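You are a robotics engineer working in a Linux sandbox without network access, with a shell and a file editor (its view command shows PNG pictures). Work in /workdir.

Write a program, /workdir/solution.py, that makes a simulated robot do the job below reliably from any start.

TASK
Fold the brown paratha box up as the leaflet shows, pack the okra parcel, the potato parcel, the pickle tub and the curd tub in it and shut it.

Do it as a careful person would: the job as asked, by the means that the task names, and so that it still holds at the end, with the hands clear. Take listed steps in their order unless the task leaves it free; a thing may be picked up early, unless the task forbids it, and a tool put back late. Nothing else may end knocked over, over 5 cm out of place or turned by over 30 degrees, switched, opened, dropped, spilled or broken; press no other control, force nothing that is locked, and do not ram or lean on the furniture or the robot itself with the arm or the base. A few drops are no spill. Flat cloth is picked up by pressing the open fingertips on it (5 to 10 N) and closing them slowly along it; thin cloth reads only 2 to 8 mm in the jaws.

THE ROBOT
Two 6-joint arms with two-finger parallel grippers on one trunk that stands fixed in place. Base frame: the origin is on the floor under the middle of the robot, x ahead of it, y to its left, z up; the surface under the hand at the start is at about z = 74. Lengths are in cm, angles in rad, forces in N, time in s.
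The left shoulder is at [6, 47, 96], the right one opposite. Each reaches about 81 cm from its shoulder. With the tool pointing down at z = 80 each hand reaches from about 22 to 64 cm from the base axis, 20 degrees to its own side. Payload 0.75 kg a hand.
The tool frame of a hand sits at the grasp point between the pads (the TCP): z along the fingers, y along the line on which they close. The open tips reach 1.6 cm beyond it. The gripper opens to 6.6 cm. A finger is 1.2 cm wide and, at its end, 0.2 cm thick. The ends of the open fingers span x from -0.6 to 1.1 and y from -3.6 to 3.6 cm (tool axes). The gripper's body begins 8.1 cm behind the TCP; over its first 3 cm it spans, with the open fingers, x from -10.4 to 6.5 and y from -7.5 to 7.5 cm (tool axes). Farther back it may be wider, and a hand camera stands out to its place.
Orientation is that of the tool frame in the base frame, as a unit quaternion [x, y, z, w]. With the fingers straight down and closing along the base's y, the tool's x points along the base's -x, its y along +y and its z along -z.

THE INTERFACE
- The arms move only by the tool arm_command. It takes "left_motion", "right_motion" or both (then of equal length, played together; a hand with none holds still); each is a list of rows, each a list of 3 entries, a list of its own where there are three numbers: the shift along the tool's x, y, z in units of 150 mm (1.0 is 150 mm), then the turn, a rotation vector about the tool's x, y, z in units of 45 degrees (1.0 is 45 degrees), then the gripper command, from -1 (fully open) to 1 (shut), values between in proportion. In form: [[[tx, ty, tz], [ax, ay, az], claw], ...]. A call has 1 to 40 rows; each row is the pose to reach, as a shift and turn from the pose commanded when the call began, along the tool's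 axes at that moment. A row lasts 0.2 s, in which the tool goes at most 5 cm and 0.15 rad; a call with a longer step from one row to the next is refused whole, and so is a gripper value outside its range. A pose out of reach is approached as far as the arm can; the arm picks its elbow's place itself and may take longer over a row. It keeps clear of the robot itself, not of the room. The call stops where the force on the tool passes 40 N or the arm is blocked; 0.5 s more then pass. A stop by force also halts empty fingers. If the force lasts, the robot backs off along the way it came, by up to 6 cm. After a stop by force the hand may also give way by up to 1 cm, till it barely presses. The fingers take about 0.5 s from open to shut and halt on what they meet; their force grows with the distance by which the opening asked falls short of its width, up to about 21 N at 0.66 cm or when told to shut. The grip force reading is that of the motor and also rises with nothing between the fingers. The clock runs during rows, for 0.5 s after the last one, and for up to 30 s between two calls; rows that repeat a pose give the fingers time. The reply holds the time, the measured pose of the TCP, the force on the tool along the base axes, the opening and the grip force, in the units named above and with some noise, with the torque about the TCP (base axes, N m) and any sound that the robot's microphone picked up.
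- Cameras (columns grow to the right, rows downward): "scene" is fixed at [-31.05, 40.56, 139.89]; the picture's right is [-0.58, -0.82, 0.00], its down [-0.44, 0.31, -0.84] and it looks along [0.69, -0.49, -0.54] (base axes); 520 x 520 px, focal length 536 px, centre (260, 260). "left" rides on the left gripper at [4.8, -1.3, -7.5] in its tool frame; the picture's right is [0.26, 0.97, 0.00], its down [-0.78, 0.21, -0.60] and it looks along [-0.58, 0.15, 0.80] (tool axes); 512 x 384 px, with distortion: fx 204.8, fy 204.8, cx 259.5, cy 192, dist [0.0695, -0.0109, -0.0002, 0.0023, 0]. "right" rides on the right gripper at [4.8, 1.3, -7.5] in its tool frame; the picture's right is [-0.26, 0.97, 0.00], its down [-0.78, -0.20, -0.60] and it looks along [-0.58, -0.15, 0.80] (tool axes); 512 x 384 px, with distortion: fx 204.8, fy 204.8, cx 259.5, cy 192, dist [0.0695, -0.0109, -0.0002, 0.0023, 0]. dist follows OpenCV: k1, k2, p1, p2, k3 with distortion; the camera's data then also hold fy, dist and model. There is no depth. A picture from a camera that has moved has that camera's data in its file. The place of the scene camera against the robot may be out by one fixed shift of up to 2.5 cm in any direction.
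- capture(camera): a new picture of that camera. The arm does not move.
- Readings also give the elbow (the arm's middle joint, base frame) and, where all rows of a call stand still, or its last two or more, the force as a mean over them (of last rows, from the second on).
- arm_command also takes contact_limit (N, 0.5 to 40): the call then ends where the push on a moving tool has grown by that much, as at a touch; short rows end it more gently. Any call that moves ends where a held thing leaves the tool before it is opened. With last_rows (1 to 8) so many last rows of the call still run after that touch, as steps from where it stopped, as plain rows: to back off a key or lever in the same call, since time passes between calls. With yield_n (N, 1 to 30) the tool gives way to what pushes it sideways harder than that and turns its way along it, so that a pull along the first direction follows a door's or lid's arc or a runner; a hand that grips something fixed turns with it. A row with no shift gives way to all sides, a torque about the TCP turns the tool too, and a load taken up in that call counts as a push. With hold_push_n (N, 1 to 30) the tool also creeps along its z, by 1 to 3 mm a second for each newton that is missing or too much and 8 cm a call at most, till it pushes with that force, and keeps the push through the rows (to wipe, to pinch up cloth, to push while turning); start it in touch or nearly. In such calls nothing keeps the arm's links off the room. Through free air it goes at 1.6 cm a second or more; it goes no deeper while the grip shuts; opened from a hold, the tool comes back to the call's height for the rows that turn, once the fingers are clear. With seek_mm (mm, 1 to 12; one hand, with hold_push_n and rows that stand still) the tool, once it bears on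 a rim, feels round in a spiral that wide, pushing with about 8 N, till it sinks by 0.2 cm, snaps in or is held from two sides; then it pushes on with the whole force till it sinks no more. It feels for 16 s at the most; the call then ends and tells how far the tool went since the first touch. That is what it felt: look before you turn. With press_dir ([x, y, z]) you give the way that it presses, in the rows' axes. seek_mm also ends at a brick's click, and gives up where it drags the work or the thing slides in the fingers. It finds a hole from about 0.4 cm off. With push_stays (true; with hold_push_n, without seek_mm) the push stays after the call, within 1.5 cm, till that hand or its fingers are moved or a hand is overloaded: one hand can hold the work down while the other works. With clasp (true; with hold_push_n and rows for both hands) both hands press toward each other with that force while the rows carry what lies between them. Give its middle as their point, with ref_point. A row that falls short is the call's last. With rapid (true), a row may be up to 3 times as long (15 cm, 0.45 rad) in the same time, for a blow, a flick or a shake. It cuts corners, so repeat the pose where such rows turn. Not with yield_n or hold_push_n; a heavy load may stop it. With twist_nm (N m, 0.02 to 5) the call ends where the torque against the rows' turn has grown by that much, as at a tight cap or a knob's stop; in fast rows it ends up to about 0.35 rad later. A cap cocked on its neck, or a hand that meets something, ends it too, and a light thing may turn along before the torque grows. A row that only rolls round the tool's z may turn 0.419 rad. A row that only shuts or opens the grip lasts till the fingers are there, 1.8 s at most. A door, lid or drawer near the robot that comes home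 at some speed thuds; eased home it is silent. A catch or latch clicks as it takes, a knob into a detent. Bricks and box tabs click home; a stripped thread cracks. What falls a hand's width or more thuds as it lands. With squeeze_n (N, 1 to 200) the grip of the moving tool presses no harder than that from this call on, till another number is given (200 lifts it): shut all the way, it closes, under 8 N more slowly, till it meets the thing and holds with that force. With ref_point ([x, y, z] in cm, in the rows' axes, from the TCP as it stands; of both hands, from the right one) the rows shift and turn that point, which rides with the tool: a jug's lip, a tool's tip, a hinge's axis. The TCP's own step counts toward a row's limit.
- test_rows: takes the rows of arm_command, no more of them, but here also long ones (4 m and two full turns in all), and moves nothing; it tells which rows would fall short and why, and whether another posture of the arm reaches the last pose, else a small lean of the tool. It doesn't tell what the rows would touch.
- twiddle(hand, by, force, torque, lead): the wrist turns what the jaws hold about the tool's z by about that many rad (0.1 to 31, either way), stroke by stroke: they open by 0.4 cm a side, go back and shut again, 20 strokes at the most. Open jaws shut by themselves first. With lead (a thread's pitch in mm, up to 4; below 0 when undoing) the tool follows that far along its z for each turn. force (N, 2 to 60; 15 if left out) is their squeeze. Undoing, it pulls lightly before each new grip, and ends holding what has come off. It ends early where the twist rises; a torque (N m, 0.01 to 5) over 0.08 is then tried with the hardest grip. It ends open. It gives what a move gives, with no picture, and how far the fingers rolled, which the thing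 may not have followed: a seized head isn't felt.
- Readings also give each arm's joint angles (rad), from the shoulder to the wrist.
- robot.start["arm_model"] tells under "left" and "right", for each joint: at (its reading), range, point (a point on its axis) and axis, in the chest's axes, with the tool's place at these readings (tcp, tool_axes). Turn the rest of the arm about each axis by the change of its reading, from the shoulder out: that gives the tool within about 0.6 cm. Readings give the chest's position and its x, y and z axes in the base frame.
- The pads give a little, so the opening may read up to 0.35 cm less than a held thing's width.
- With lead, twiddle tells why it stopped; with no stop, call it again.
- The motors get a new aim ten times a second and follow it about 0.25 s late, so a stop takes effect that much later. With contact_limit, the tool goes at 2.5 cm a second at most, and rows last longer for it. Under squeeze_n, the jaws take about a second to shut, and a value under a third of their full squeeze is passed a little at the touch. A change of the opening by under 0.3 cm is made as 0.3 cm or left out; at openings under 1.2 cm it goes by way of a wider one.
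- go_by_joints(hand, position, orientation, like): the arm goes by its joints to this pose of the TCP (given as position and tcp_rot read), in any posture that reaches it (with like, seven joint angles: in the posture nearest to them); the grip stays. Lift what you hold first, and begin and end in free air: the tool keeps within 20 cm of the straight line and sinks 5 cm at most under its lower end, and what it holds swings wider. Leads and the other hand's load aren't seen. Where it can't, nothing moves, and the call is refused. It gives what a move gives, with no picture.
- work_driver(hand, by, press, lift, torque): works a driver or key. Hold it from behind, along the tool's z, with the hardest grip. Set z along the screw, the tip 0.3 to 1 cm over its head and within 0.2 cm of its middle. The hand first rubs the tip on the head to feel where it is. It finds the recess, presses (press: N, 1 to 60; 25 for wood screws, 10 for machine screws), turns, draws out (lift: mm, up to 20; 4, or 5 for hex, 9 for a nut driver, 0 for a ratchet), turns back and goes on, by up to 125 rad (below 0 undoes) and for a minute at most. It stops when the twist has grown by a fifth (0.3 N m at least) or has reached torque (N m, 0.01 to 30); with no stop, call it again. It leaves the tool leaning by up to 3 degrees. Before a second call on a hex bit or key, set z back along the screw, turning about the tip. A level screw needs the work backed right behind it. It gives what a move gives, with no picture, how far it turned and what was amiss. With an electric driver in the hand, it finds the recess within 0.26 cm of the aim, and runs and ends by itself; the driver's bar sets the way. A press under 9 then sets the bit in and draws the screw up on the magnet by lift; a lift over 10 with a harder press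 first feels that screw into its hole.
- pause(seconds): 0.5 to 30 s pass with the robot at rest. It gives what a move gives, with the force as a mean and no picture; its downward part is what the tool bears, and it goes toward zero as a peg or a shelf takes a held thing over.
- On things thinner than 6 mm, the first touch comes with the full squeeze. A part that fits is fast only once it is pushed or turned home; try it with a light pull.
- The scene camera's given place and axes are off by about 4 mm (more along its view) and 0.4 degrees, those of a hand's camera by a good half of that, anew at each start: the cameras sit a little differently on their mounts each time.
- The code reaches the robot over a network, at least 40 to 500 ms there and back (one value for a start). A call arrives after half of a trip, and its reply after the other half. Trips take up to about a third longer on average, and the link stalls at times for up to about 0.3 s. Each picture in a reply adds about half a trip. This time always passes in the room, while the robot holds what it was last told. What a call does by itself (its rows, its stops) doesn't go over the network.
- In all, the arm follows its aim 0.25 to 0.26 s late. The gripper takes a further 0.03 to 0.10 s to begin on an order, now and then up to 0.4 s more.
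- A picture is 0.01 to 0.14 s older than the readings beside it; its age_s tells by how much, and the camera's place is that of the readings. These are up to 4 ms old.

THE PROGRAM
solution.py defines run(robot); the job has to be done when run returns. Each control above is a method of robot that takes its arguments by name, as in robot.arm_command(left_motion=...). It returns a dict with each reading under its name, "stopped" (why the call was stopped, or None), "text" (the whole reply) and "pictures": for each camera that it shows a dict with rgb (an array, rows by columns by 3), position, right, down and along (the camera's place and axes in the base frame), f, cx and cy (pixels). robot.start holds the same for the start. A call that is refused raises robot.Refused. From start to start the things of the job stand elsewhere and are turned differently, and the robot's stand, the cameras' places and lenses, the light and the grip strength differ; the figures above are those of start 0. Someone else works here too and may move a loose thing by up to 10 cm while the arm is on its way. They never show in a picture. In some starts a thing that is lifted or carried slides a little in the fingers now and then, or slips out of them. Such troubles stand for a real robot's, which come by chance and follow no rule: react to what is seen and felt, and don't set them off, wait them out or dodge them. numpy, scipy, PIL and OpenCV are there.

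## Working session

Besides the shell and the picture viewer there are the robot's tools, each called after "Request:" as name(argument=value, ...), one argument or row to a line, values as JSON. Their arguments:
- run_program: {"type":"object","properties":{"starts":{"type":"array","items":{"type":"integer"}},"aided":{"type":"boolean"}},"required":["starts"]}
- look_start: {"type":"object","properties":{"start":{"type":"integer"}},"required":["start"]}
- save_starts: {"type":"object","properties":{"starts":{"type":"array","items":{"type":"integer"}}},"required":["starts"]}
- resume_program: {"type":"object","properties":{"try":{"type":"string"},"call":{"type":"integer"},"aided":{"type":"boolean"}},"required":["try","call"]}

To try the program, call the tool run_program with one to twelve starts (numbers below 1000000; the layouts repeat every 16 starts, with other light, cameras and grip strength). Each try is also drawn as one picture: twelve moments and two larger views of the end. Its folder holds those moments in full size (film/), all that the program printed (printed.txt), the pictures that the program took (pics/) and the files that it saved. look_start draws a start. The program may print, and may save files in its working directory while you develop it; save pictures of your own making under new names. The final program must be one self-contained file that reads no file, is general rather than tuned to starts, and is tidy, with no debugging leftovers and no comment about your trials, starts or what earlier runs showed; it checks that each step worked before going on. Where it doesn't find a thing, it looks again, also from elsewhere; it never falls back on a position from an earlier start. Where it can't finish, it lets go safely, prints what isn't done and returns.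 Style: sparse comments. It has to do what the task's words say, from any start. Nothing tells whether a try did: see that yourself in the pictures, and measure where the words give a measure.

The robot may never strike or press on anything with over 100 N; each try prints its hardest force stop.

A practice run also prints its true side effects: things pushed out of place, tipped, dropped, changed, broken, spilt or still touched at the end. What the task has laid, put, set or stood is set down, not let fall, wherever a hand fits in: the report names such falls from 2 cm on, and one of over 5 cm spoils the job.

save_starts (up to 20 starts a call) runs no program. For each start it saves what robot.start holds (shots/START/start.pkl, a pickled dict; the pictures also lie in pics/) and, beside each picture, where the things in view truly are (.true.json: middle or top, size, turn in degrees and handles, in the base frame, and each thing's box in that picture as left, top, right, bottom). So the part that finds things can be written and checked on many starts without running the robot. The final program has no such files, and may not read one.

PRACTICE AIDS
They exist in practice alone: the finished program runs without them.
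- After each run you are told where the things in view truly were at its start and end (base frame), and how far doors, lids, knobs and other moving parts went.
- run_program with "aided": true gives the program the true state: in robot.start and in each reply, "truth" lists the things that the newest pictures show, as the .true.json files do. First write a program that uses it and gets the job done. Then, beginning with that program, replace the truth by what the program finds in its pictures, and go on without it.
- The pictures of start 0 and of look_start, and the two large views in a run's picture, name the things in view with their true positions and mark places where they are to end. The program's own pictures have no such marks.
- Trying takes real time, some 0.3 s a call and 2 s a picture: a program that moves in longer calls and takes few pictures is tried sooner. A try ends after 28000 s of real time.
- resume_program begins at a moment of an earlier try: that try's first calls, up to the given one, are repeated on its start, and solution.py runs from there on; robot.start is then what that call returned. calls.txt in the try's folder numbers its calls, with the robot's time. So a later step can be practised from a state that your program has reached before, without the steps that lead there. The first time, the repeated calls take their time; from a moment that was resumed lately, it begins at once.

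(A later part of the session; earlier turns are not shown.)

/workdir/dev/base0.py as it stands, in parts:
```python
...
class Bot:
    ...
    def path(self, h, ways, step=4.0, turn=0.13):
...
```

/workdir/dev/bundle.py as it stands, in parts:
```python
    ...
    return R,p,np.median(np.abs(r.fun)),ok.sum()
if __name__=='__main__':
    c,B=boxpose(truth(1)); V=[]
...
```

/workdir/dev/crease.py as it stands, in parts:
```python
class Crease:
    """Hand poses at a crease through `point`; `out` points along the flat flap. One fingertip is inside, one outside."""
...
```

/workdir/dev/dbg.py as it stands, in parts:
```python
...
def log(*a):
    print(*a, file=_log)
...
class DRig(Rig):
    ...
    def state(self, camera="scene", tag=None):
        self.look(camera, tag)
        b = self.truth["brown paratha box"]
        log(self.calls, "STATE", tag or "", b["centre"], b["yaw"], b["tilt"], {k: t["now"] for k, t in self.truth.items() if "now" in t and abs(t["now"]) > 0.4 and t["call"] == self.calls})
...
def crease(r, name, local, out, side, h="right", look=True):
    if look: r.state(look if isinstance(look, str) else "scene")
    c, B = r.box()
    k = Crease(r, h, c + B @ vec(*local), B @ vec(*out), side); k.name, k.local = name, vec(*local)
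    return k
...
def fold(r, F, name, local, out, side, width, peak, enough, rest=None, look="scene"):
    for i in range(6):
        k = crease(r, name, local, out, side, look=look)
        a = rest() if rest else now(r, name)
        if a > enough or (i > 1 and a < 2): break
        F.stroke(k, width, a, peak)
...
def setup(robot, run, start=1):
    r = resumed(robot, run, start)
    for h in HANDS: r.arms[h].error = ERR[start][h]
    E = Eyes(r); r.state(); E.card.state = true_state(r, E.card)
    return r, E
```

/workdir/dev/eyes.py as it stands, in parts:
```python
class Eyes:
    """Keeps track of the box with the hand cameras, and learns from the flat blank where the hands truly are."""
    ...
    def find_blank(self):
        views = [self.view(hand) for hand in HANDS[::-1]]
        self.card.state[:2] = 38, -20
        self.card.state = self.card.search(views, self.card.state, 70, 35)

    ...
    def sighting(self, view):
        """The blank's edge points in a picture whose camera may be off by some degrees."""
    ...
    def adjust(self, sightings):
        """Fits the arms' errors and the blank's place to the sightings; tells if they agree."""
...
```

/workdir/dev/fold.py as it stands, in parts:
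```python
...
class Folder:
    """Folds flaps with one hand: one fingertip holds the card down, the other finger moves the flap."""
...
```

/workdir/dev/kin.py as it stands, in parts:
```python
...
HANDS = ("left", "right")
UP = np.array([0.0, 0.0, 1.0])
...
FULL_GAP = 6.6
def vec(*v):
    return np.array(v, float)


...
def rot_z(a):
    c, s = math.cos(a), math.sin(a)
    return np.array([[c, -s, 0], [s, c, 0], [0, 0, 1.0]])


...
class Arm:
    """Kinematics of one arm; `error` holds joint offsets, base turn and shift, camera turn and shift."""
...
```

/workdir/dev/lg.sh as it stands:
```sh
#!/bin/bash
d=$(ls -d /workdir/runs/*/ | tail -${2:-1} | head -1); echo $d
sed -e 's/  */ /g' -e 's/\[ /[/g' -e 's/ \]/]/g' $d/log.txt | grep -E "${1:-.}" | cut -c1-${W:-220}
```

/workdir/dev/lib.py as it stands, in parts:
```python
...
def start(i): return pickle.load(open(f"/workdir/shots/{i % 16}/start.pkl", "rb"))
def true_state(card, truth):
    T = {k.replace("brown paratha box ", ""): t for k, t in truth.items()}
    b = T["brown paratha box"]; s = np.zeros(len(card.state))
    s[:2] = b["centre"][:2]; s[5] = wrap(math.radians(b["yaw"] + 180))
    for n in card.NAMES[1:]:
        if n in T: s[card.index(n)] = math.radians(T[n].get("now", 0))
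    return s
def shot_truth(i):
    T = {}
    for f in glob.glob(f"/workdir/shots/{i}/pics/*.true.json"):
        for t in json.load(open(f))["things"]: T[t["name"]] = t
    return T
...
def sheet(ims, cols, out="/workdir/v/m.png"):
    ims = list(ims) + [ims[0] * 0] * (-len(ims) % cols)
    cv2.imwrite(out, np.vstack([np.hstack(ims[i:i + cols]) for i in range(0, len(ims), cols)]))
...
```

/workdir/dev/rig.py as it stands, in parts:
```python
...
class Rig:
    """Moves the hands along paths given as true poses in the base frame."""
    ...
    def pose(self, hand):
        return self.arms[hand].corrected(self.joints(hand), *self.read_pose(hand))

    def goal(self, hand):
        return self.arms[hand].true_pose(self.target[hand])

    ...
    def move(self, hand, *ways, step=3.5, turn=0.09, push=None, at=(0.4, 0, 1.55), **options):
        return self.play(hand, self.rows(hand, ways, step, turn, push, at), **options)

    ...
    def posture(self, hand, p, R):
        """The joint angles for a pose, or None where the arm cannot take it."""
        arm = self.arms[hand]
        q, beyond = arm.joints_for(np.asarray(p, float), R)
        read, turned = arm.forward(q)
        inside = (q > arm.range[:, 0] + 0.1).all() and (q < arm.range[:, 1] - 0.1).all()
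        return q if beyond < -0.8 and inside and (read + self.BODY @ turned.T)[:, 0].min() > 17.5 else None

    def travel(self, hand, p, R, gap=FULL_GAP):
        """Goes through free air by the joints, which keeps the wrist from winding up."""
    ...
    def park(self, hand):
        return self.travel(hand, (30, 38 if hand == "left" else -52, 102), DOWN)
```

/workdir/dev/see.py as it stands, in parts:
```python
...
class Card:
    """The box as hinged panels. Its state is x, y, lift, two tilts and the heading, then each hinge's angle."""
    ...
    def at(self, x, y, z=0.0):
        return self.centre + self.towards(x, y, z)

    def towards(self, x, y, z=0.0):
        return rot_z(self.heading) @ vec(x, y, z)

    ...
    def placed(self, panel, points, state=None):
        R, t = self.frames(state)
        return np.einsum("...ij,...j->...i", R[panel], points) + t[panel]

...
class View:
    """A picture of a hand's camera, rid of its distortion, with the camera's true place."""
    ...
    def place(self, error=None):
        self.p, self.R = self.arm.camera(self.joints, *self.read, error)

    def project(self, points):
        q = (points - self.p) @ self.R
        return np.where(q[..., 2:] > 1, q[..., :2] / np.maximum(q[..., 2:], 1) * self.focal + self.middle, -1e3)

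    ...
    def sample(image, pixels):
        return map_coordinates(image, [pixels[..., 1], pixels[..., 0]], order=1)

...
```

Request:
resume_program(
  try="048_start1",
  call=412,
  aided=true,
)

```text
start 1: the program ran to its end; ended at 616 s after 20 calls; force stops 2, the hardest at 40 N; side effects: none; picture: runs/049_start1/film.png
truly, at the start (base frame, cm): brown paratha box middle [32.5, -30.1, 74.1], turned -174.0 degrees; okra parcel middle [46.1, 9.1, 75.6], turned 133.0 degrees; brown paratha box inside top [32.5, -30.2, 74.2], turned -174.0 degrees; potato parcel middle [41.4, 14.1, 75.6], turned 135.0 degrees; pickle tub middle [37.4, 0.5, 75.8], turned 134.0 degrees; curd tub middle [32.4, 5.7, 75.8], turned 134.0 degrees; brown paratha box left side middle [44.7, -28.9, 74.1], turned to 0.0 degrees (shut 90.0, open 0.0); brown paratha box front wall middle [31.2, -17.6, 74.1], turned to -0.0 degrees (shut 90.0, open 0.0); brown paratha box left front ear middle [43.3, -16.3, 74.1], turned to -0.0 degrees (shut 90.0, open 0.0); brown paratha box wall top middle [30.9, -14.8, 74.1], turned to -0.0 degrees (shut 90.0, open 0.0); brown paratha box inner wall middle [30.6, -12.0, 74.1], turned to -0.0 degrees (shut 90.0, open 0.0); brown paratha box back wall middle [33.8, -42.6, 74.1], turned to -0.0 degrees (shut 90.0, open 0.0); brown paratha box right side middle [20.4, -31.4, 74.1], turned to 0.0 degrees (shut 90.0, open 0.0); brown paratha box left back ear middle [45.9, -41.3, 74.1], turned to 0.0 degrees (shut 90.0, open 0.0); order tray middle [40.3, 8.3, 74.6], turned 134.0 degrees; leaflet middle [65.2, -33.4, 87.3], turned -88.0 degrees
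truly, at the end (base frame, cm): brown paratha box middle [28.9, -20.9, 74.1], turned 171.0 degrees; okra parcel middle [46.1, 9.2, 75.6], turned 133.0 degrees; brown paratha box inside top [28.9, -21.0, 74.2], turned 171.0 degrees; pickle tub middle [37.4, 0.6, 75.8], turned 134.0 degrees; curd tub middle [32.4, 5.8, 75.8], turned 134.0 degrees; brown paratha box front wall middle [30.5, -11.1, 76.7], turned to 89.5 degrees (shut 90.0, open 0.0); brown paratha box inner wall middle [30.5, -11.6, 76.8], turned to 90.6 degrees (shut 90.0, open 0.0); brown paratha box wall top middle [30.5, -11.3, 79.3], turned to 88.6 degrees (shut 90.0, open 0.0); brown paratha box left front ear middle [37.1, -12.4, 76.7], turned to 89.6 degrees (shut 90.0, open 0.0); brown paratha box left side middle [38.4, -22.5, 76.7], turned to 89.3 degrees (shut 90.0, open 0.0); brown paratha box right side middle [19.4, -19.3, 76.7], turned to 89.3 degrees (shut 90.0, open 0.0); brown paratha box left back ear middle [34.0, -32.3, 76.7], turned to 75.1 degrees (shut 90.0, open 0.0); brown paratha box right back ear middle [20.4, -29.9, 76.7], turned to 78.0 degrees (shut 90.0, open 0.0); brown paratha box back wall middle [26.8, -33.3, 74.1], turned to -0.0 degrees (shut 90.0, open 0.0); order tray middle [40.3, 8.4, 74.6], turned 134.0 degrees; leaflet middle [65.2, -33.4, 87.3], turned -88.0 degrees
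truly, parts that move: brown paratha box left side turns from 90 (shut) to 0 (open) degrees: 0 at the start, 0 to 89.3 on the way, 89.3 at the end; brown paratha box front wall turns from 90 (shut) to 0 (open) degrees: -0 at the start, -0 to 90.5 on the way, 89.5 at the end; brown paratha box left front ear turns from 90 (shut) to 0 (open) degrees: -0 at the start, -0 to 89.6 on the way, 89.6 at the end; brown paratha box wall top turns from 90 (shut) to 0 (open) degrees: -0 at the start, -0 to 90.5 on the way, 88.6 at the end; brown paratha box inner wall turns from 90 (shut) to 0 (open) degrees: -0 at the start, -0 to 125.5 on the way, 90.6 at the end; brown paratha box back wall turns from 90 (shut) to 0 (open) degrees: -0 at the start, -1.3 to 0.5 on the way, -0 at the end; brown paratha box right side turns from 90 (shut) to 0 (open) degrees: 0 at the start, 0 to 89.3 on the way, 89.3 at the end; brown paratha box left back ear turns from 90 (shut) to 0 (open) degrees: 0 at the start, 0 to 75.2 on the way, 75.1 at the end
```

```bash
cd /workdir; W=200 dev/lg.sh '^T|STATE|click'
```

```text
/workdir/runs/049_start1/
400 STATE [28.9, -20.9, 74.1] 171.0 0 {'left back ear': 75.2, 'right back ear': 78.0, 'left side': 88.4, 'right side': 88.4, 'inner wall': 119.5, 'front wall': 90.3, 'wall top': 60.4}
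T right tip [6.95 9.48 5.51] [3.4 2.2 30.6] [90.3, 60.4, 119.5]
T 400 [-0.5 0.86] [0.08 0.86] L-1 g 0.58 8.4 a,t,b [90, 60, 120] ears [90, 90, 88, 88] [0 0 0] off 0.0 171.0 
401 t592.5 r 2 at [37.76 -13.22 80.85] err [-0.26 -0.19 0.] [0.9 0.9 0.5] F [-2.1 -1.9 0.8] gap 0.0 0.1 heard: click, click stopped in row 2 (right hand): the force on the tool passed its limit at 40 
T right tip [6.73 9.48 5.52] [-2.1 -1.9 0.8] [89.5, 88.2, 92.3]
T 401 [-0.47 0.87] [0.14 0.86] L-1 g 0.61 5.6 a,t,b [90, 88, 92] ears [90, 90, 89, 89] [1 -4 0] off 0.1 171.0 heard: click, click stopped in row 2 (right hand): the force on the tool passed its limit 
T right tip [6.76 9.49 5.52] [-2.5 -2.9 0.5] [89.5, 88.2, 92.4]
T 402 [-0.43 0.87] [0.11 0.86] L-1 g 0.54 32.8 a,t,b [90, 88, 92] ears [90, 90, 89, 89] [0 -4 0] off 0.1 171.0 
T right tip [6.77 9.5 5.51] [-2.2 -1.8 1.3] [89.5, 86.6, 92.6]
T 403 [-0.83 0.84] [0.51 0.83] L-1 g 1.34 0.0 a,t,b [90, 87, 93] ears [90, 90, 89, 89] [0 -3 0] off 0.1 171.0 
T right tip [6.83 9.5 5.51] [-1.8 -2. 1.] [89.7, 86.7, 93.8]
T 404 [-0.42 0.84] [0.12 0.84] L-1 g 0.54 32.4 a,t,b [90, 87, 94] ears [90, 90, 89, 89] [-1 5 0] off 0.1 171.0 
T right tip [6.9 9.46 5.33] [-1.1 -0.6 3.9] [89.9, 87.2, 93.4]
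T 405 [-0.47 0.82] [0.07 0.82] L-1 g 0.54 32.7 a,t,b [90, 87, 93] ears [90, 90, 89, 89] [-2 5 1] off 0.0 171.0 stopped in row 2 (right hand): the force on the tool passed its limit at 40 N (the readin
T right tip [6.9 9.46 5.35] [-3.8 -1.8 1.4] [89.5, 87.1, 93.4]
T 406 [-0.47 0.82] [0.07 0.82] L-1 g 0.54 32.7 a,t,b [90, 87, 93] ears [90, 90, 89, 89] [1 -4 1] off 0.0 171.0 
T right tip [6.89 9.48 5.37] [-2.1 -2. 1.7] [89.5, 85.8, 93.4]
T 407 [-0.82 0.65] [0.52 0.64] L-1 g 1.34 0.0 a,t,b [90, 86, 93] ears [90, 90, 89, 89] [2 -6 0] off 0.0 171.0 
T right tip [6.9 9.48 5.38] [-2.1 -2.5 2.] [89.8, 86.1, 94.5]
T 408 [-0.42 0.63] [0.12 0.63] L-1 g 0.54 33.0 a,t,b [90, 86, 94] ears [90, 90, 89, 89] [0 -2 0] off 0.0 171.0 
T right tip [6.99 9.52 5.31] [-1.8 -1.8 33.1] [90.0, 86.7, 93.9]
T 409 [-0.38 0.61] [0.13 0.61] L-1 g 0.51 33.0 a,t,b [90, 87, 94] ears [90, 90, 89, 89] [0 -2 0] off 0.0 171.0 1
T right tip [6.99 9.51 5.31] [-1. -2.4 32.7] [90.0, 86.7, 93.9]
T 410 [-0.38 0.61] [0.13 0.61] L-1 g 0.51 33.0 a,t,b [90, 87, 94] ears [90, 90, 89, 89] [1 -1 0] off 0.0 171.0 1
T right tip [6.98 9.5 5.3] [-1.6 -2. 31.8] [90.0, 89.5, 91.0]
T 411 [-0.78 0.61] [0.53 0.6] L-1 g 1.31 0.1 a,t,b [90, 90, 91] ears [90, 90, 89, 89] [1 -4 -1] off 0.0 171.0 1
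T right tip [6.98 9.51 5.3] [-1.4 -2.3 31.8] [90.0, 89.7, 90.9]
T 412 [-0.39 0.61] [0.12 0.61] L-1 g 0.51 32.5 a,t,b [90, 90, 91] ears [90, 90, 89, 89] [2 -3 0] off 0.0 171.0 1
T right tip [6.98 9.51 5.29] [1. 0. 33.9] [90.0, 89.7, 90.9]
T 413 [-0.38 0.61] [0.13 0.61] L-1 g 0.51 33.0 a,t,b [90, 90, 91] ears [90, 90, 89, 89] [1 -3 0] off 0.0 171.0 1
T right tip [6.98 9.51 5.29] [1.7 -0.7 35.6] [90.0, 89.7, 90.9]
T 414 [-0.37 0.61] [0.14 0.61] L-1 g 0.51 33.0 a,t,b [90, 90, 91] ears [90, 90, 89, 89] [0 -3 0] off 0.0 171.0 1
T right tip [6.97 9.51 5.29] [1.1 -0.2 35.4] [90.0, 90.3, 90.2]
T 415 [-0.8 0.62] [0.51 0.61] L-1 g 1.31 0.1 a,t,b [90, 90, 90] ears [90, 90, 89, 89] [-1 4 0] off 0.0 171.0 1
T right tip [6.97 9.51 5.29] [2.2 -0.2 35.2] [90.0, 90.5, 90.1]
T 416 [-0.39 0.63] [0.12 0.63] L-1 g 0.51 33.4 a,t,b [90, 90, 90] ears [90, 90, 89, 89] [0 -3 0] off 0.0 171.0 1
T right tip [6.94 9.41 7.4] [0.3 1.1 -2.6] [90.0, 90.1, 90.4]
T 417 [-0.43 0.65] [0.11 0.65] L-1 g 0.54 33.0 a,t,b [90, 90, 90] ears [90, 90, 89, 89] [0 -3 0] off 0.0 171.0 
T 418 [-1.67 0.66] [1.37 0.64] L-1 g 3.04 0.0 a,t,b [90, 89, 91] ears [90, 90, 89, 89] [0 -3 0] off 0.0 171.0 
419 STATE [28.9, -20.9, 74.1] 171.0 0 {'left back ear': 75.1, 'right back ear': 78.0, 'left side': 89.3, 'right side': 89.3, 'inner wall': 90.6, 'front wall': 89.5, 'wall top': 88.6}
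```

```bash
cd /workdir
cd dev; cat > t9.py <<'EOF'
from lib import *
ims=[]
for i in range(16):
    T=shot_truth(i)
    im=np.full((330,400,3),255,np.uint8)
    P=lambda p:(int(200-p[1]*2.2+0), int(300-p[0]*3*0.733))
    def poly(pts,col,t=1): cv2.polylines(im,[np.array([P(p) for p in pts])],True,col,t,cv2.LINE_AA)
    def rect(t,col):
        c=np.array(t['centre']);R=rot_z(math.radians(t['yaw']));s=t['size']
        poly([c+R@vec(a*s[0]/2,b*s[1]/2,0) for a,b in((1,1),(1,-1),(-1,-1),(-1,1))],col)
    card=Card();card.state=true_state(card,T)
    for k,o in enumerate(card.outlines): poly(card.placed(k,o),(40,80,150))
    for n,t in T.items():
        if 'box' not in n: rect(t,(0,0,0) if n in('leaflet','order tray') else (0,150,0))
    poly([(17.4,-90),(17.4,90)],(200,0,0))
    cv2.circle(im,P((6,47)),int(62*2.2),(200,200,200));cv2.circle(im,P((6,-47)),int(62*2.2),(200,200,200))
    cv2.putText(im,str(i),(5,110),0,0.7,(0,0,0),2)
    L=T.get('leaflet');print(i,L and (L['centre'],L['size'],L['yaw']), [n for n in T if 'box' not in n and n not in('leaflet','order tray','okra parcel','potato parcel','pickle tub','curd tub')], 'foot %.1f'%(L['centre'][0]-9.65) if L else '')
    ims.append(im[85:300,60:390])
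sheet(ims,4)
EOF
python3 t9.py
```

```text
0 None [] 
1 ([65.2, -33.4, 87.3], [42.0, 19.3, 26.5], -88.0) [] foot 55.6
2 None [] 
3 None [] 
4 None [] 
5 None [] 
6 None [] 
7 None [] 
8 None [] 
9 ([64.8, -31.6, 87.3], [42.0, 19.3, 26.5], -88.0) [] foot 55.1
10 ([64.9, -34.0, 87.3], [42.0, 19.3, 26.5], -104.0) [] foot 55.3
11 None [] 
12 None [] 
13 None [] 
14 None [] 
15 None [] 
```

View /workdir/v/m.png

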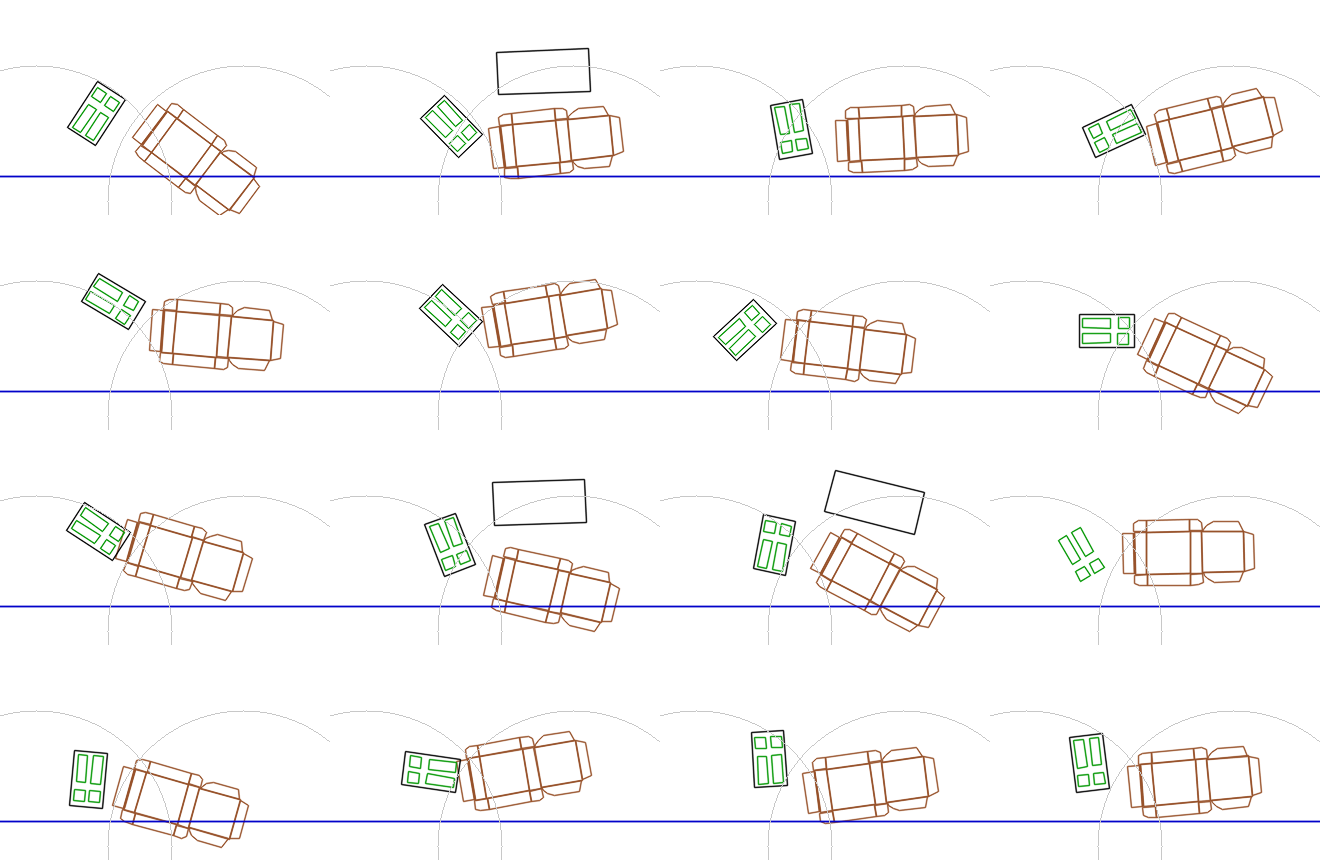

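```bash
cd /workdir/dev; cat t7.py; ls ../runs/041_start5 | head -40; cat > t10.py <<'EOF'
from lib import *
ims=[]
for s in (2,5,12):
    S=start(s); arms={h:Arm(h,S) for h in HANDS}
    fs=sorted(glob.glob(f'/workdir/runs/041_start{s}/p0*.pkl'))
    P=[pickle.load(open(f,'rb')) for f in fs]
    P=[p for p in P if p['pic']['camera'] in HANDS]
    for p in P[:2]+P[3:18:5]:
        ims.append(cv2.resize(p['pic']['rgb'][::-1,::-1,::-1],None,fx=.55,fy=.55,interpolation=cv2.INTER_AREA))
sheet(ims,5)
EOF
python3 t10.py
```

```text
import os; os.environ["PARTS"] = "kin.py rig.py see.py eyes.py"
from lib import *
import lib
lib.log = lambda *a: None
class Fake:
    def __init__(s, i): s.start = start(i)
    def capture(s, camera): return s.start
for i in map(int, sys.argv[1:]):
    r = Rig(Fake(i)); E = Eyes(r); t = time.time(); E.find_blank(); S = []; out = []
    for f in sorted(glob.glob(f"../runs/041_start{i}/p*.pkl"))[2:]:
        pic = pickle.load(open(f, "rb"))["pic"]; h = pic["camera"]
        s = E.sighting(View(pic, r.arms[h], E.tints[h]))
        lib.log = lambda *a: out.append(a)
        ok = s and E.adjust(S + [s])
        lib.log = lambda *a: None
        if ok: S.append(s)
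        else: print("rejected", f, s and out[-1])
    s = true_state(E.card, shot_truth(i))
    print(i, out[-1], (E.card.state - s)[[0, 1, 5]] * (1, 1, 57.3), "%.0fs" % (time.time() - t))
    for h in HANDS: print(h, r.arms[h].error.round(5).tolist() if i == 1 else r.arms[h].error)
calls.txt
film
film.png
log.txt
p001.pkl
p002.pkl
p005.pkl
p007.pkl
p009.pkl
p011.pkl
p013.pkl
p015.pkl
p017.pkl
p019.pkl
p022.pkl
p024.pkl
p026.pkl
p028.pkl
p030.pkl
p032.pkl
p034.pkl
pics
printed.txt
solution.py
trace.pkl
```

View /workdir/v/m.png

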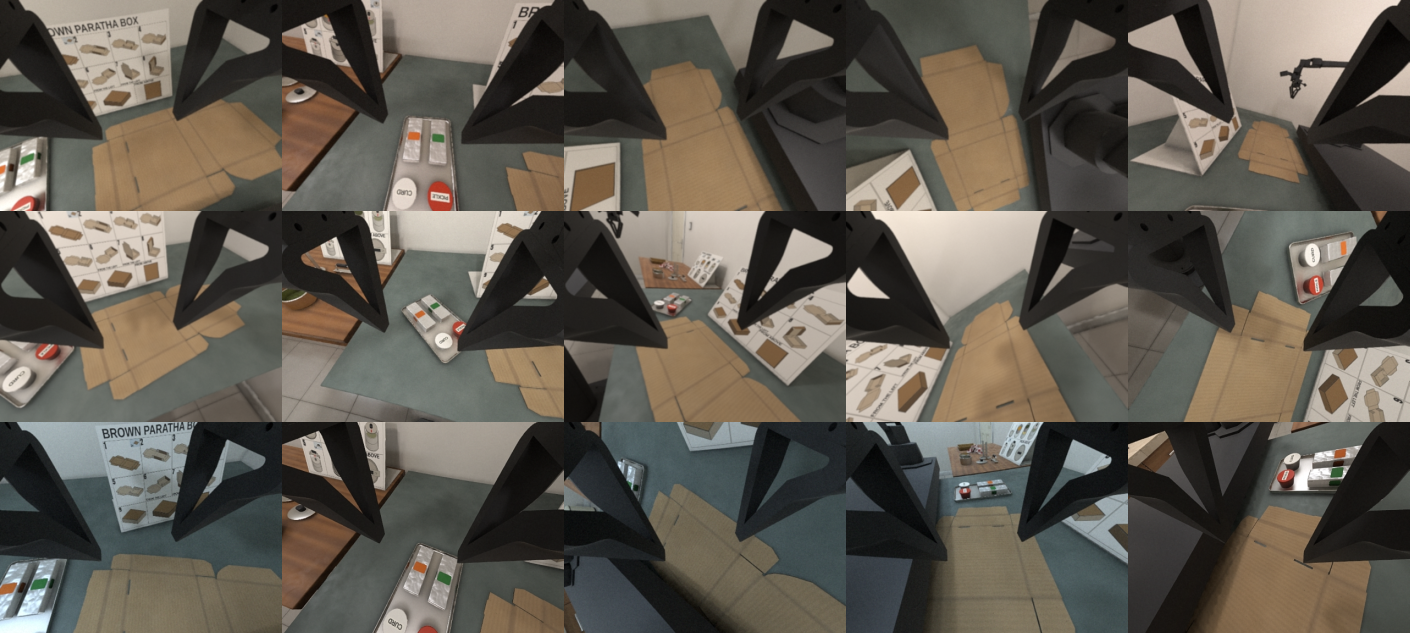

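```bash
cd /workdir/dev; cat > t11.py <<'EOF'
import os; os.environ["PARTS"] = "kin.py rig.py see.py eyes.py"
from lib import *
import lib
lib.log = lambda *a: None
class Fake:
    def __init__(s, i): s.start = start(i)
    def capture(s, camera): return s.start
def replay(i):
    fn=f'/tmp/cal{i}.pkl'
    r = Rig(Fake(i)); E = Eyes(r); E.find_blank(); S = []; V=[]
    have=os.path.exists(fn)
    for f in sorted(glob.glob(f"../runs/041_start{i}/p*.pkl")):
        pic = pickle.load(open(f, "rb"))["pic"]; h = pic["camera"]
        v=View(pic, r.arms[h], E.tints[h]); V.append(v)
        if have: continue
        s = E.sighting(v)
        if s and E.adjust(S + [s]): S.append(s)
    if have: r.arms['left'].error, r.arms['right'].error, E.card.state = pickle.load(open(fn,'rb'))
    else: pickle.dump((r.arms['left'].error, r.arms['right'].error, E.card.state),open(fn,'wb'))
    for v in V: v.place()
    return r,E,V
if __name__=='__main__':
  ims=[]
  for i in (1,2,5,12):
    r,E,V=replay(i)
    grid=np.mgrid[100:0:-.5,60:-100:-.5,74:75].transpose(1,2,3,0)[:,:,0]
    yes=np.zeros(grid.shape[:2]);no=yes.copy();cols=[]
    for v in V:
        px=v.project(grid); cl=v.sample(v.clear,px)>.5
        red,yel,li=(v.sample(cv2.GaussianBlur(np.float32(a),(0,0),1),px) for a in (v.red,v.yellow,v.light))
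        t=(np.hypot(red+.25,yel+.22)<.075)&(li-v.level<0.0)
        yes+=cl&t;no+=cl&~t
        cols.append(np.where(cl[...,None],np.stack([v.sample(np.float32(v.rgb[...,c]),px) for c in (2,1,0)],-1),np.nan))
    ims.append(np.nan_to_num(np.nanmedian(cols,0)).astype(np.uint8))
    ims.append(np.stack([np.minimum(yes*60,255),np.minimum(yes*60,255),np.minimum(no*30,255)],-1).astype(np.uint8))
  sheet(ims,4)
EOF
time python3 t11.py 2>&1 | grep -v Warn
```

```text
  ims.append(np.nan_to_num(np.nanmedian(cols,0)).astype(np.uint8))
real	0m30.443s
user	0m39.840s
sys	0m0.566s
```

View /workdir/v/m.png

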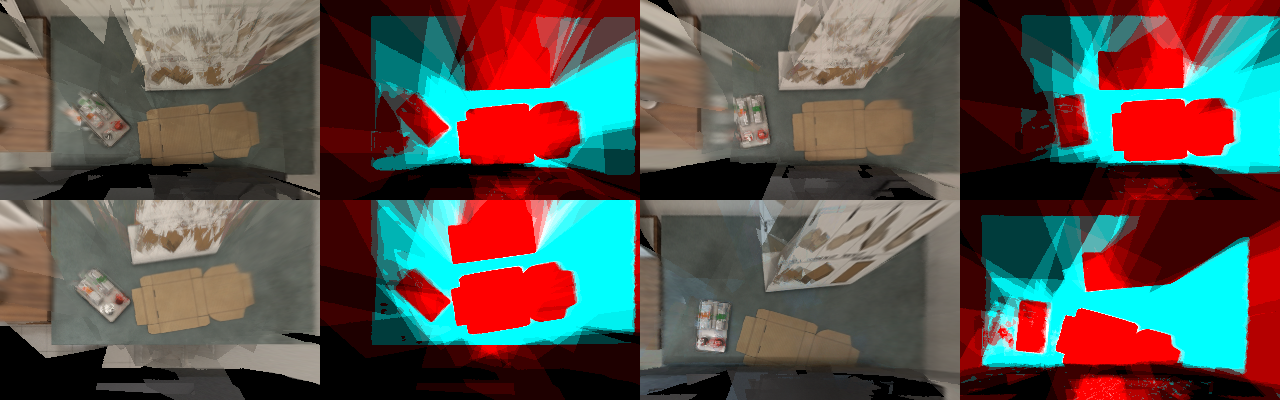

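```bash
cd /workdir/dev; tail -3 ../runs/049_start1/calls.txt; cat e14.py e17.py; cat > e26.py <<'EOF'
def run(robot):
    r, E = setup(robot, "049_start1"); card = E.card; h = "right"
    F = Folder(r, h)
    p, R = r.goal("left"); r.move("left", (p + 9 * UP, R, FULL_GAP)); r.park("left")
    r.travel(h, *Crease(r, h, card.at(9.6, 0), card.towards(1, 0), 1).pose(0, 0, 12, 0, 5))
    place(r, F, 35, -22, 8)
    for name, local, out, side, width in (("left lid wing", (9.24, -26.5, 0), (1, 0, 0), 1, 4.52), ("right lid wing", (-9.24, -26.5, 0), (-1, 0, 0), -1, 4.52), ("lid flap", (0, -34.45, 0), (0, -1, 0), 1, 4.49)):
        k = crease(r, name, local, out, side)
        log("T", name, [r.posture(h, *k.pose(0, 1, 1, l, 6)[:2]) for l in (0, 25, 48)])
        r.travel(h, *k.pose(0, 2, 12, 0, FULL_GAP))
        log("T names", list(r.truth))
        if name == "lid flap": name = [n for n in r.truth if "flap" in n][0]
        fold(r, F, name, local, out, side, width, 165, 78, look="right")
    r.state("scene")
EOF
./mk.sh kin.py rig.py see.py eyes.py crease.py fold.py dbg.py e26.py
```

```text
430 614.1 s arm_command
431 615.6 s arm_command
432 615.8 s capture
def run(robot):
    r = DRig(robot); h = "right"
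    r.arms[h].error = ERR1
    r.move("left", ((25, 30, 105), DOWN))
    F = Folder(r, h)
    fold(r, F, "left side", (9.6, 2, 0), (1, 0, 0), 1, 5.19, 152, 75)
    place(r, F, 37.5, -27, 0)
    fold(r, F, "right side", (-9.6, 2, 0), (-1, 0, 0), -1, 5.19, 152, 75, look="right")
    r.state("scene")
def run(robot):
    r = resumed(robot, "034_start1"); h = "right"
    r.arms[h].error = ERR1
    F = Folder(r, h)
    r.state()
    ear(r, F, -1, 1, -1)
    ear(r, F, -1, -1, 1)
    place(r, F, 37, -27, 0)
    r.state()
    ear(r, F, 1, 1, -1)
    ear(r, F, 1, -1, 1)
    r.move(h, ((35, -50, 95), DOWN))
    r.state("scene")
```

Request:
resume_program(
  try="049_start1",
  call=432,
  aided=true,
)

```text
start 1: the program ran to its end; ended at 822 s after 145 calls; force stops 4, the hardest at 50 N; side effects: none; picture: runs/050_start1/film.png
truly, at the start (base frame, cm): brown paratha box middle [32.5, -30.1, 74.1], turned -174.0 degrees; okra parcel middle [46.1, 9.1, 75.6], turned 133.0 degrees; brown paratha box inside top [32.5, -30.2, 74.2], turned -174.0 degrees; potato parcel middle [41.4, 14.1, 75.6], turned 135.0 degrees; pickle tub middle [37.4, 0.5, 75.8], turned 134.0 degrees; curd tub middle [32.4, 5.7, 75.8], turned 134.0 degrees; brown paratha box left side middle [44.7, -28.9, 74.1], turned to 0.0 degrees (shut 90.0, open 0.0); brown paratha box front wall middle [31.2, -17.6, 74.1], turned to -0.0 degrees (shut 90.0, open 0.0); brown paratha box left front ear middle [43.3, -16.3, 74.1], turned to -0.0 degrees (shut 90.0, open 0.0); brown paratha box wall top middle [30.9, -14.8, 74.1], turned to -0.0 degrees (shut 90.0, open 0.0); brown paratha box inner wall middle [30.6, -12.0, 74.1], turned to -0.0 degrees (shut 90.0, open 0.0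); brown paratha box back wall middle [33.8, -42.6, 74.1], turned to -0.0 degrees (shut 90.0, open 0.0); brown paratha box right side middle [20.4, -31.4, 74.1], turned to 0.0 degrees (shut 90.0, open 0.0); brown paratha box left back ear middle [45.9, -41.3, 74.1], turned to 0.0 degrees (shut 90.0, open 0.0); order tray middle [40.3, 8.3, 74.6], turned 134.0 degrees; leaflet middle [65.2, -33.4, 87.3], turned -88.0 degrees
truly, at the end (base frame, cm): brown paratha box middle [33.6, -21.2, 74.1], turned -173.0 degrees; okra parcel middle [46.1, 9.2, 75.6], turned 133.0 degrees; brown paratha box inside top [33.6, -21.3, 74.2], turned -173.0 degrees; potato parcel middle [41.5, 14.2, 75.6], turned 135.0 degrees; pickle tub middle [37.4, 0.6, 75.8], turned 134.0 degrees; curd tub middle [32.4, 5.8, 75.8], turned 134.0 degrees; brown paratha box lid flap middle [37.7, -55.2, 76.3], turned to 90.9 degrees (shut 90.0, open 0.0); brown paratha box lid middle [36.6, -45.8, 74.1], turned to 0.0 degrees (shut 90.0, open 0.0); brown paratha box right lid wing middle [27.5, -47.3, 76.2], turned to 91.2 degrees (shut 90.0, open 0.0); brown paratha box left lid wing middle [47.9, -44.8, 74.1], turned to 0.3 degrees (shut 90.0, open 0.0); brown paratha box back wall middle [35.1, -33.6, 74.1], turned to -0.1 degrees (shut 90.0, open 0.0); brown paratha box left back ear middle [41.7, -30.7, 76.7], turned to 74.8 degrees (shut 90.0, open 0.0); brown paratha box right back ear middle [27.9, -32.2, 76.7], turned to 77.6 degrees (shut 90.0, open 0.0); leaflet middle [65.2, -33.4, 87.3], turned -88.0 degrees; brown paratha box left side middle [43.1, -20.0, 76.7], turned to 89.7 degrees (shut 90.0, open 0.0); brown paratha box right side middle [24.0, -22.3, 76.7], turned to 89.1 degrees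 (shut 90.0, open 0.0)
truly, parts that move: brown paratha box left side turns from 90 (shut) to 0 (open) degrees: 0 at the start, 0 to 89.9 on the way, 89.7 at the end; brown paratha box front wall turns from 90 (shut) to 0 (open) degrees: -0 at the start, -0 to 90.3 on the way, 89.5 at the end; brown paratha box left front ear turns from 90 (shut) to 0 (open) degrees: -0 at the start, -0 to 89.8 on the way, 89.6 at the end; brown paratha box wall top turns from 90 (shut) to 0 (open) degrees: -0 at the start, -0 to 90.5 on the way, 88.3 at the end; brown paratha box inner wall turns from 90 (shut) to 0 (open) degrees: -0 at the start, -0 to 120.4 on the way, 90.9 at the end; brown paratha box back wall turns from 90 (shut) to 0 (open) degrees: -0 at the start, -1.3 to 0.2 on the way, -0.1 at the end; brown paratha box right side turns from 90 (shut) to 0 (open) degrees: 0 at the start, 0 to 89.3 on the way, 89.1 at the end; brown paratha box left back ear turns from 90 (shut) to 0 (open) degrees: 0 at the start, 0 to 75.2 on the way, 74.8 at the end
```

```bash
cd /workdir; W=170 dev/lg.sh '^T [a-z]|STATE|stroke|stopp|reach' | sed -E "s/'(left|right) (back|front) ear': [0-9.]+,? ?//g; s/'(front wall|wall top|inner wall|left side|right side)': [0-9.]+,? ?//g"
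```

```text
/workdir/runs/050_start1/
419 STATE [28.9, -20.9, 74.1] 171.0 0 {'
423 STATE [28.9, -20.9, 74.1] 171.0 0 {'
430 STATE [35.0, -22.3, 74.1] -172.0 0 {
T left lid wing [array([0.06, 0.57, 1.79, -0.12, 0.77, -1.6]), array([0.02, 0.44, 2.17, 0.45, 0.1 , -2.19]), array([-0.02, 0.53, 2.4 , 2.79, 0.62, 1.71])]
T names ['brown paratha box', 'okra parcel', 'inside', 'potato parcel', 'pickle tub', 'curd tub', 'back wall', 'left back ear', 'right back ear', 'left side', 'right side
432 STATE [35.0, -22.3, 74.1] -172.0 0 {'right lid wing': 0.9}
stroke 0.4 inside 1.9 to 69.40000000000002
444 t655.3 r 4 at [47.46 -46.94 76.56] err [-0.27 -0.07 -0.48] [-0.5 4.3 0.4] F [6.3 0.4 14.5] gap 5.06 0.0 right hand out of reach, approached as far as the arm can: row
447 STATE [34.3, -22.2, 74.1] -173.0 0 {'right lid wing': 0.9}
448 t661.5 r 3 at [46.51 -47. 75.8] err [-1.71 -0.21 -0.33] [0. 2. -1.2] F [-1.8 0.3 5.4] gap 6.43 0.0 stopped in row 3 (right hand): the force on the tool passed its lim
stroke -0.1 inside 1.2 to 59.900000000000006
458 t673.3 r 4 at [46.81 -47.11 76.43] err [0.22 -0.12 -0.6] [-1.8 10.7 0.1] F [9.9 -1.2 14.2] gap 4.64 0.2 right hand out of reach, approached as far as the arm can: row
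461 STATE [34.1, -22.2, 74.1] -173.0 0 {'right lid wing': 0.8, 'lid flap': 0.5}
462 STATE [34.1, -22.2, 74.1] -173.0 0 {'right lid wing': 0.8, 'lid flap': 0.5}
T right lid wing [array([-0.05, 0.15, 2.64, -0.13, 0.34, -1.68]), array([0.01, 0.38, 2.31, -0.2 , 0.87, -1.56]), array([0.04, 0.65, 2.02, -0.21, 1.29, -1.54])]
T names ['brown paratha box', 'okra parcel', 'inside', 'potato parcel', 'pickle tub', 'curd tub', 'back wall', 'left back ear', 'right back ear', 'left side', 'right side
464 STATE [34.1, -22.2, 74.1] -173.0 0 {'right lid wing': 0.8, 'li
465 t681.7 r 4 at [24.41 -49.46 80.99] err [-2.13 -0.03 4.86] [0.9 4. -0.5] F [0.3 0.3 1.8] gap 6.5 0.1 right hand out of reach, approached as far as the arm can: row 2 (
466 t682.6 r 7 at [24.39 -49.44 80.92] err [-2.2 -0.02 5.32] [0.9 4.1 -0.5] F [0.1 0.3 2.8] gap 6.5 0.1 right hand out of reach, approached as far as the arm can: row 1 (
467 t683.4 r 7 at [24.37 -49.44 80.91] err [-2.22 -0.02 5.31] [0.9 4.1 -0.5] F [0.6 -0.2 2.3] gap 6.5 0.0 right hand out of reach, approached as far as the arm can: row 1
468 t684.3 r 6 at [24.36 -49.43 80.9] err [-2.24 -0.01 5.29] [0.9 3.8 -0.5] F [0.5 0.1 2.2] gap 6.5 0.1 right hand out of reach, approached as far as the arm can: row 1 (
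469 t685.2 r 6 at [24.34 -49.43 80.9] err [-2.26 -0.01 5.27] [0.9 3.5 -0.5] F [-0.8 -1.2 1.6] gap 6.5 0.1 right hand out of reach, approached as far as the arm can: row 1
470 t686.1 r 6 at [24.35 -49.43 80.9] err [-2.26 -0.02 5.26] [1. 3.4 -0.5] F [0. 0.4 1.8] gap 6.5 0.1 right hand out of reach, approached as far as the arm can: row 1 (ro
471 t687.0 r 6 at [24.34 -49.43 80.9] err [-2.28 -0.02 5.25] [1. 3.1 -0.5] F [-0.6 -1.1 3.1] gap 6.5 0.1 right hand out of reach, approached as far as the arm can: row 1 
472 t687.8 r 6 at [24.32 -49.43 80.77] err [-2.3 -0.02 5.1] [1. 2.9 -0.6] F [0. 0. 1.8] gap 6.5 0.1 right hand out of reach, approached as far as the arm can: row 1 (row 
473 t690.4 r 6 at [25.59 -49.28 75.76] err [-1.04 0.13 0.08] [0.2 1.7 -0.5] F [0.5 -0.1 2.2] gap 6.46 0.0 stopped in row 6 (right hand): the force on the tool passed its 
stroke 0.8 inside 1.3 to 57.8
484 STATE [33.9, -22.6, 74.1] -173.0 0 {'right lid wing': 1.3, 'li
stroke 1.3 inside 1.5 to 64.3
501 STATE [33.9, -22.6, 74.1] -173.0 0 {'right lid wing': 29.4, 'l
stroke 29.4 inside 2.6 to 164.4
520 STATE [33.9, -22.7, 74.1] -173.0 0 {'right lid wing': 91.3, 'l
521 STATE [33.9, -22.7, 74.1] -173.0 0 {'right lid wing': 91.3, 'l
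T lid flap [array([-0.27, 0.39, 2.16, -0.13, 0.58, -0.33]), array([-0. , 0.4 , 2.26, -0.99, 0.57, 0.69]), array([0.22, 0.57, 2.25, -1.36, 0.89, 1.24])]
T names ['brown paratha box', 'okra parcel', 'inside', 'potato parcel', 'pickle tub', 'curd tub', 'back wall', 'left back ear', 'right back ear', 'left side', 'right side
523 STATE [33.9, -22.7, 74.1] -173.0 0 {'right lid wing': 91.3, 'lid flap': 0.5}
stroke 0.5 inside 1.8 to 66.5
542 STATE [33.7, -21.2, 74.1] -173.0 0 {'right lid wing': 91.2, 'lid flap': 30.3}
stroke 30.3 inside 2.6 to 165.3
562 STATE [33.6, -21.2, 74.1] -173.0 0 {'right lid wing': 91.2, 'lid flap': 90.9}
563 STATE [33.6, -21.2, 74.1] -173.0 0 {'right lid wing': 91.2, 'lid flap': 90.9}
```

```bash
cd /workdir; grep -E '^(444|448|458|465|472|473|474|475) ' runs/050_start1/log.txt | sed -e 's/  */ /g' -e 's/|.*//' | cut -c1-520; python3 - <<'EOF'
import pickle,numpy as np
np.set_printoptions(precision=2,suppress=True)
S=pickle.load(open('/workdir/shots/1/start.pkl','rb'))
print(S['arm_model']['right']['range'], S['arm_model']['right']['point'])
with open('/workdir/runs/050_start1/trace.pkl','rb') as f:
    while True:
        try: e=pickle.load(f)
        except EOFError: break
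        if e['call'] in (443,444,457,458,465,472,473,474,476,490,495): print(e['call'],e['q'],e['target']['right'],e['sags']['right'])
EOF
```

```text
444 t655.3 r 4 at [ 47.46 -46.94 76.56] err [-0.27 -0.07 -0.48] [-0.5 4.3 0.4] F [ 6.3 0.4 14.5] gap 5.06 0.0 right hand out of reach, approached as far as the arm can: row 4 (row 4: joint 6 at its end (1 is at the shoulder); short by 0.5 cm and 0.052 rad) 
448 t661.5 r 3 at [ 46.51 -47. 75.8 ] err [-1.71 -0.21 -0.33] [ 0. 2. -1.2] F [-1.8 0.3 5.4] gap 6.43 0.0 stopped in row 3 (right hand): the force on the tool passed its limit at 41 N (the readings are from after the stop); the commanded pose is now the measured one 
458 t673.3 r 4 at [ 46.81 -47.11 76.43] err [ 0.22 -0.12 -0.6 ] [-1.8 10.7 0.1] F [ 9.9 -1.2 14.2] gap 4.64 0.2 right hand out of reach, approached as far as the arm can: row 2 (row 2: the arm can't take that pose from this posture; short by 0.5 cm and 0.052 rad) 
465 t681.7 r 4 at [ 24.41 -49.46 80.99] err [-2.13 -0.03 4.86] [ 0.9 4. -0.5] F [0.3 0.3 1.8] gap 6.5 0.1 right hand out of reach, approached as far as the arm can: row 2 (row 2: the arm would meet the robot's body; short by 0.4 cm and 0.0 rad) 
472 t687.8 r 6 at [ 24.32 -49.43 80.77] err [-2.3 -0.02 5.1 ] [ 1. 2.9 -0.6] F [0. 0. 1.8] gap 6.5 0.1 right hand out of reach, approached as far as the arm can: row 1 (row 1: the arm would meet the robot's body; short by 1.0 cm and 0.0 rad) 
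473 t690.4 r 6 at [ 25.59 -49.28 75.76] err [-1.04 0.13 0.08] [ 0.2 1.7 -0.5] F [ 0.5 -0.1 2.2] gap 6.46 0.0 stopped in row 6 (right hand): the force on the tool passed its limit at 50 N (the readings are from after the stop); the commanded pose is now the measured one 
474 t691.5 r 2 at [ 25.84 -49.34 75.71] err [-0.81 0.07 0.02] [ 0.1 1.3 -0.5] F [-9.1 -0.4 22.5] gap 6.37 0.2 
475 t692.4 r 1 at [ 25.83 -49.33 75.73] err [-0.88 0.07 0.02] [-0.2 1.3 -0.3] F [-7.7 1. 20.9] gap 6.4 0.0 
[[-3.05433, 3.05433], [-1.81514, 1.22173], [0.0, 0.0], [0.03491, 3.10669], [-3.05433, 3.05433], [-1.8326, 2.19911], [-3.05433, 3.05433]] [[6.0, -47.0, -4.81], [6.0, -47.0, 0.0], [6.0, -47.0, 0.0], [13.21, -42.28, 29.35], [29.44, -31.65, 24.51], [37.56, -26.33, 22.1], [37.46, -26.43, 11.62]]
443 [ 0.02  0.44  2.15  0.23  0.17 -1.97] [ 0.03  0.44  2.14  0.17  0.17 -1.91] [-0.   -0.   -0.01 -0.01  0.01  0.  ]
444 [ 0.02  0.42  2.22  1.04  0.07 -2.79] [ 0.01  0.41  2.26  2.2   0.1  -3.95] [-0.   -0.   -0.01 -0.01  0.01  0.  ]
457 [ 0.02  0.42  2.23  0.63  0.05 -2.36] [ 0.02  0.41  2.24  1.    0.05 -2.72] [0. 0. 0. 0. 0. 0.]
458 [ 0.02  0.42  2.24  0.82  0.05 -2.55] [ 0.01  0.41  2.36  2.7   0.27 -4.44] [0. 0. 0. 0. 0. 0.]
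465 [-0.08 -0.1   2.69 -0.1   0.57 -1.74] [-0.06  0.15  2.69 -0.11  0.25 -1.72] [0. 0. 0. 0. 0. 0.]
472 [-0.08 -0.09  2.69 -0.1   0.56 -1.73] [-0.06  0.18  2.67 -0.12  0.26 -1.69] [0. 0. 0. 0. 0. 0.]
473 [-0.06  0.17  2.68 -0.12  0.29 -1.68] [-0.06  0.18  2.67 -0.13  0.27 -1.69] [0. 0. 0. 0. 0. 0.]
474 [-0.06  0.17  2.67 -0.13  0.29 -1.68] [-0.06  0.18  2.66 -0.13  0.28 -1.69] [0. 0. 0. 0. 0. 0.]
476 [-0.05  0.18  2.66 -0.15  0.3  -1.67] [-0.05  0.18  2.66 -0.13  0.28 -1.68] [0. 0. 0. 0. 0. 0.]
490 [-0.07  0.17  2.69 -0.12  0.24 -1.72] [-0.08  0.17  2.69 -0.11  0.23 -1.74] [ 0.    0.01 -0.01  0.   -0.   -0.01]
495 [ 0.01  0.37  2.31 -0.21  0.89 -1.57] [ 0.    0.37  2.31 -0.21  0.89 -1.57] [ 0.    0.01 -0.01  0.   -0.   -0.01]
```

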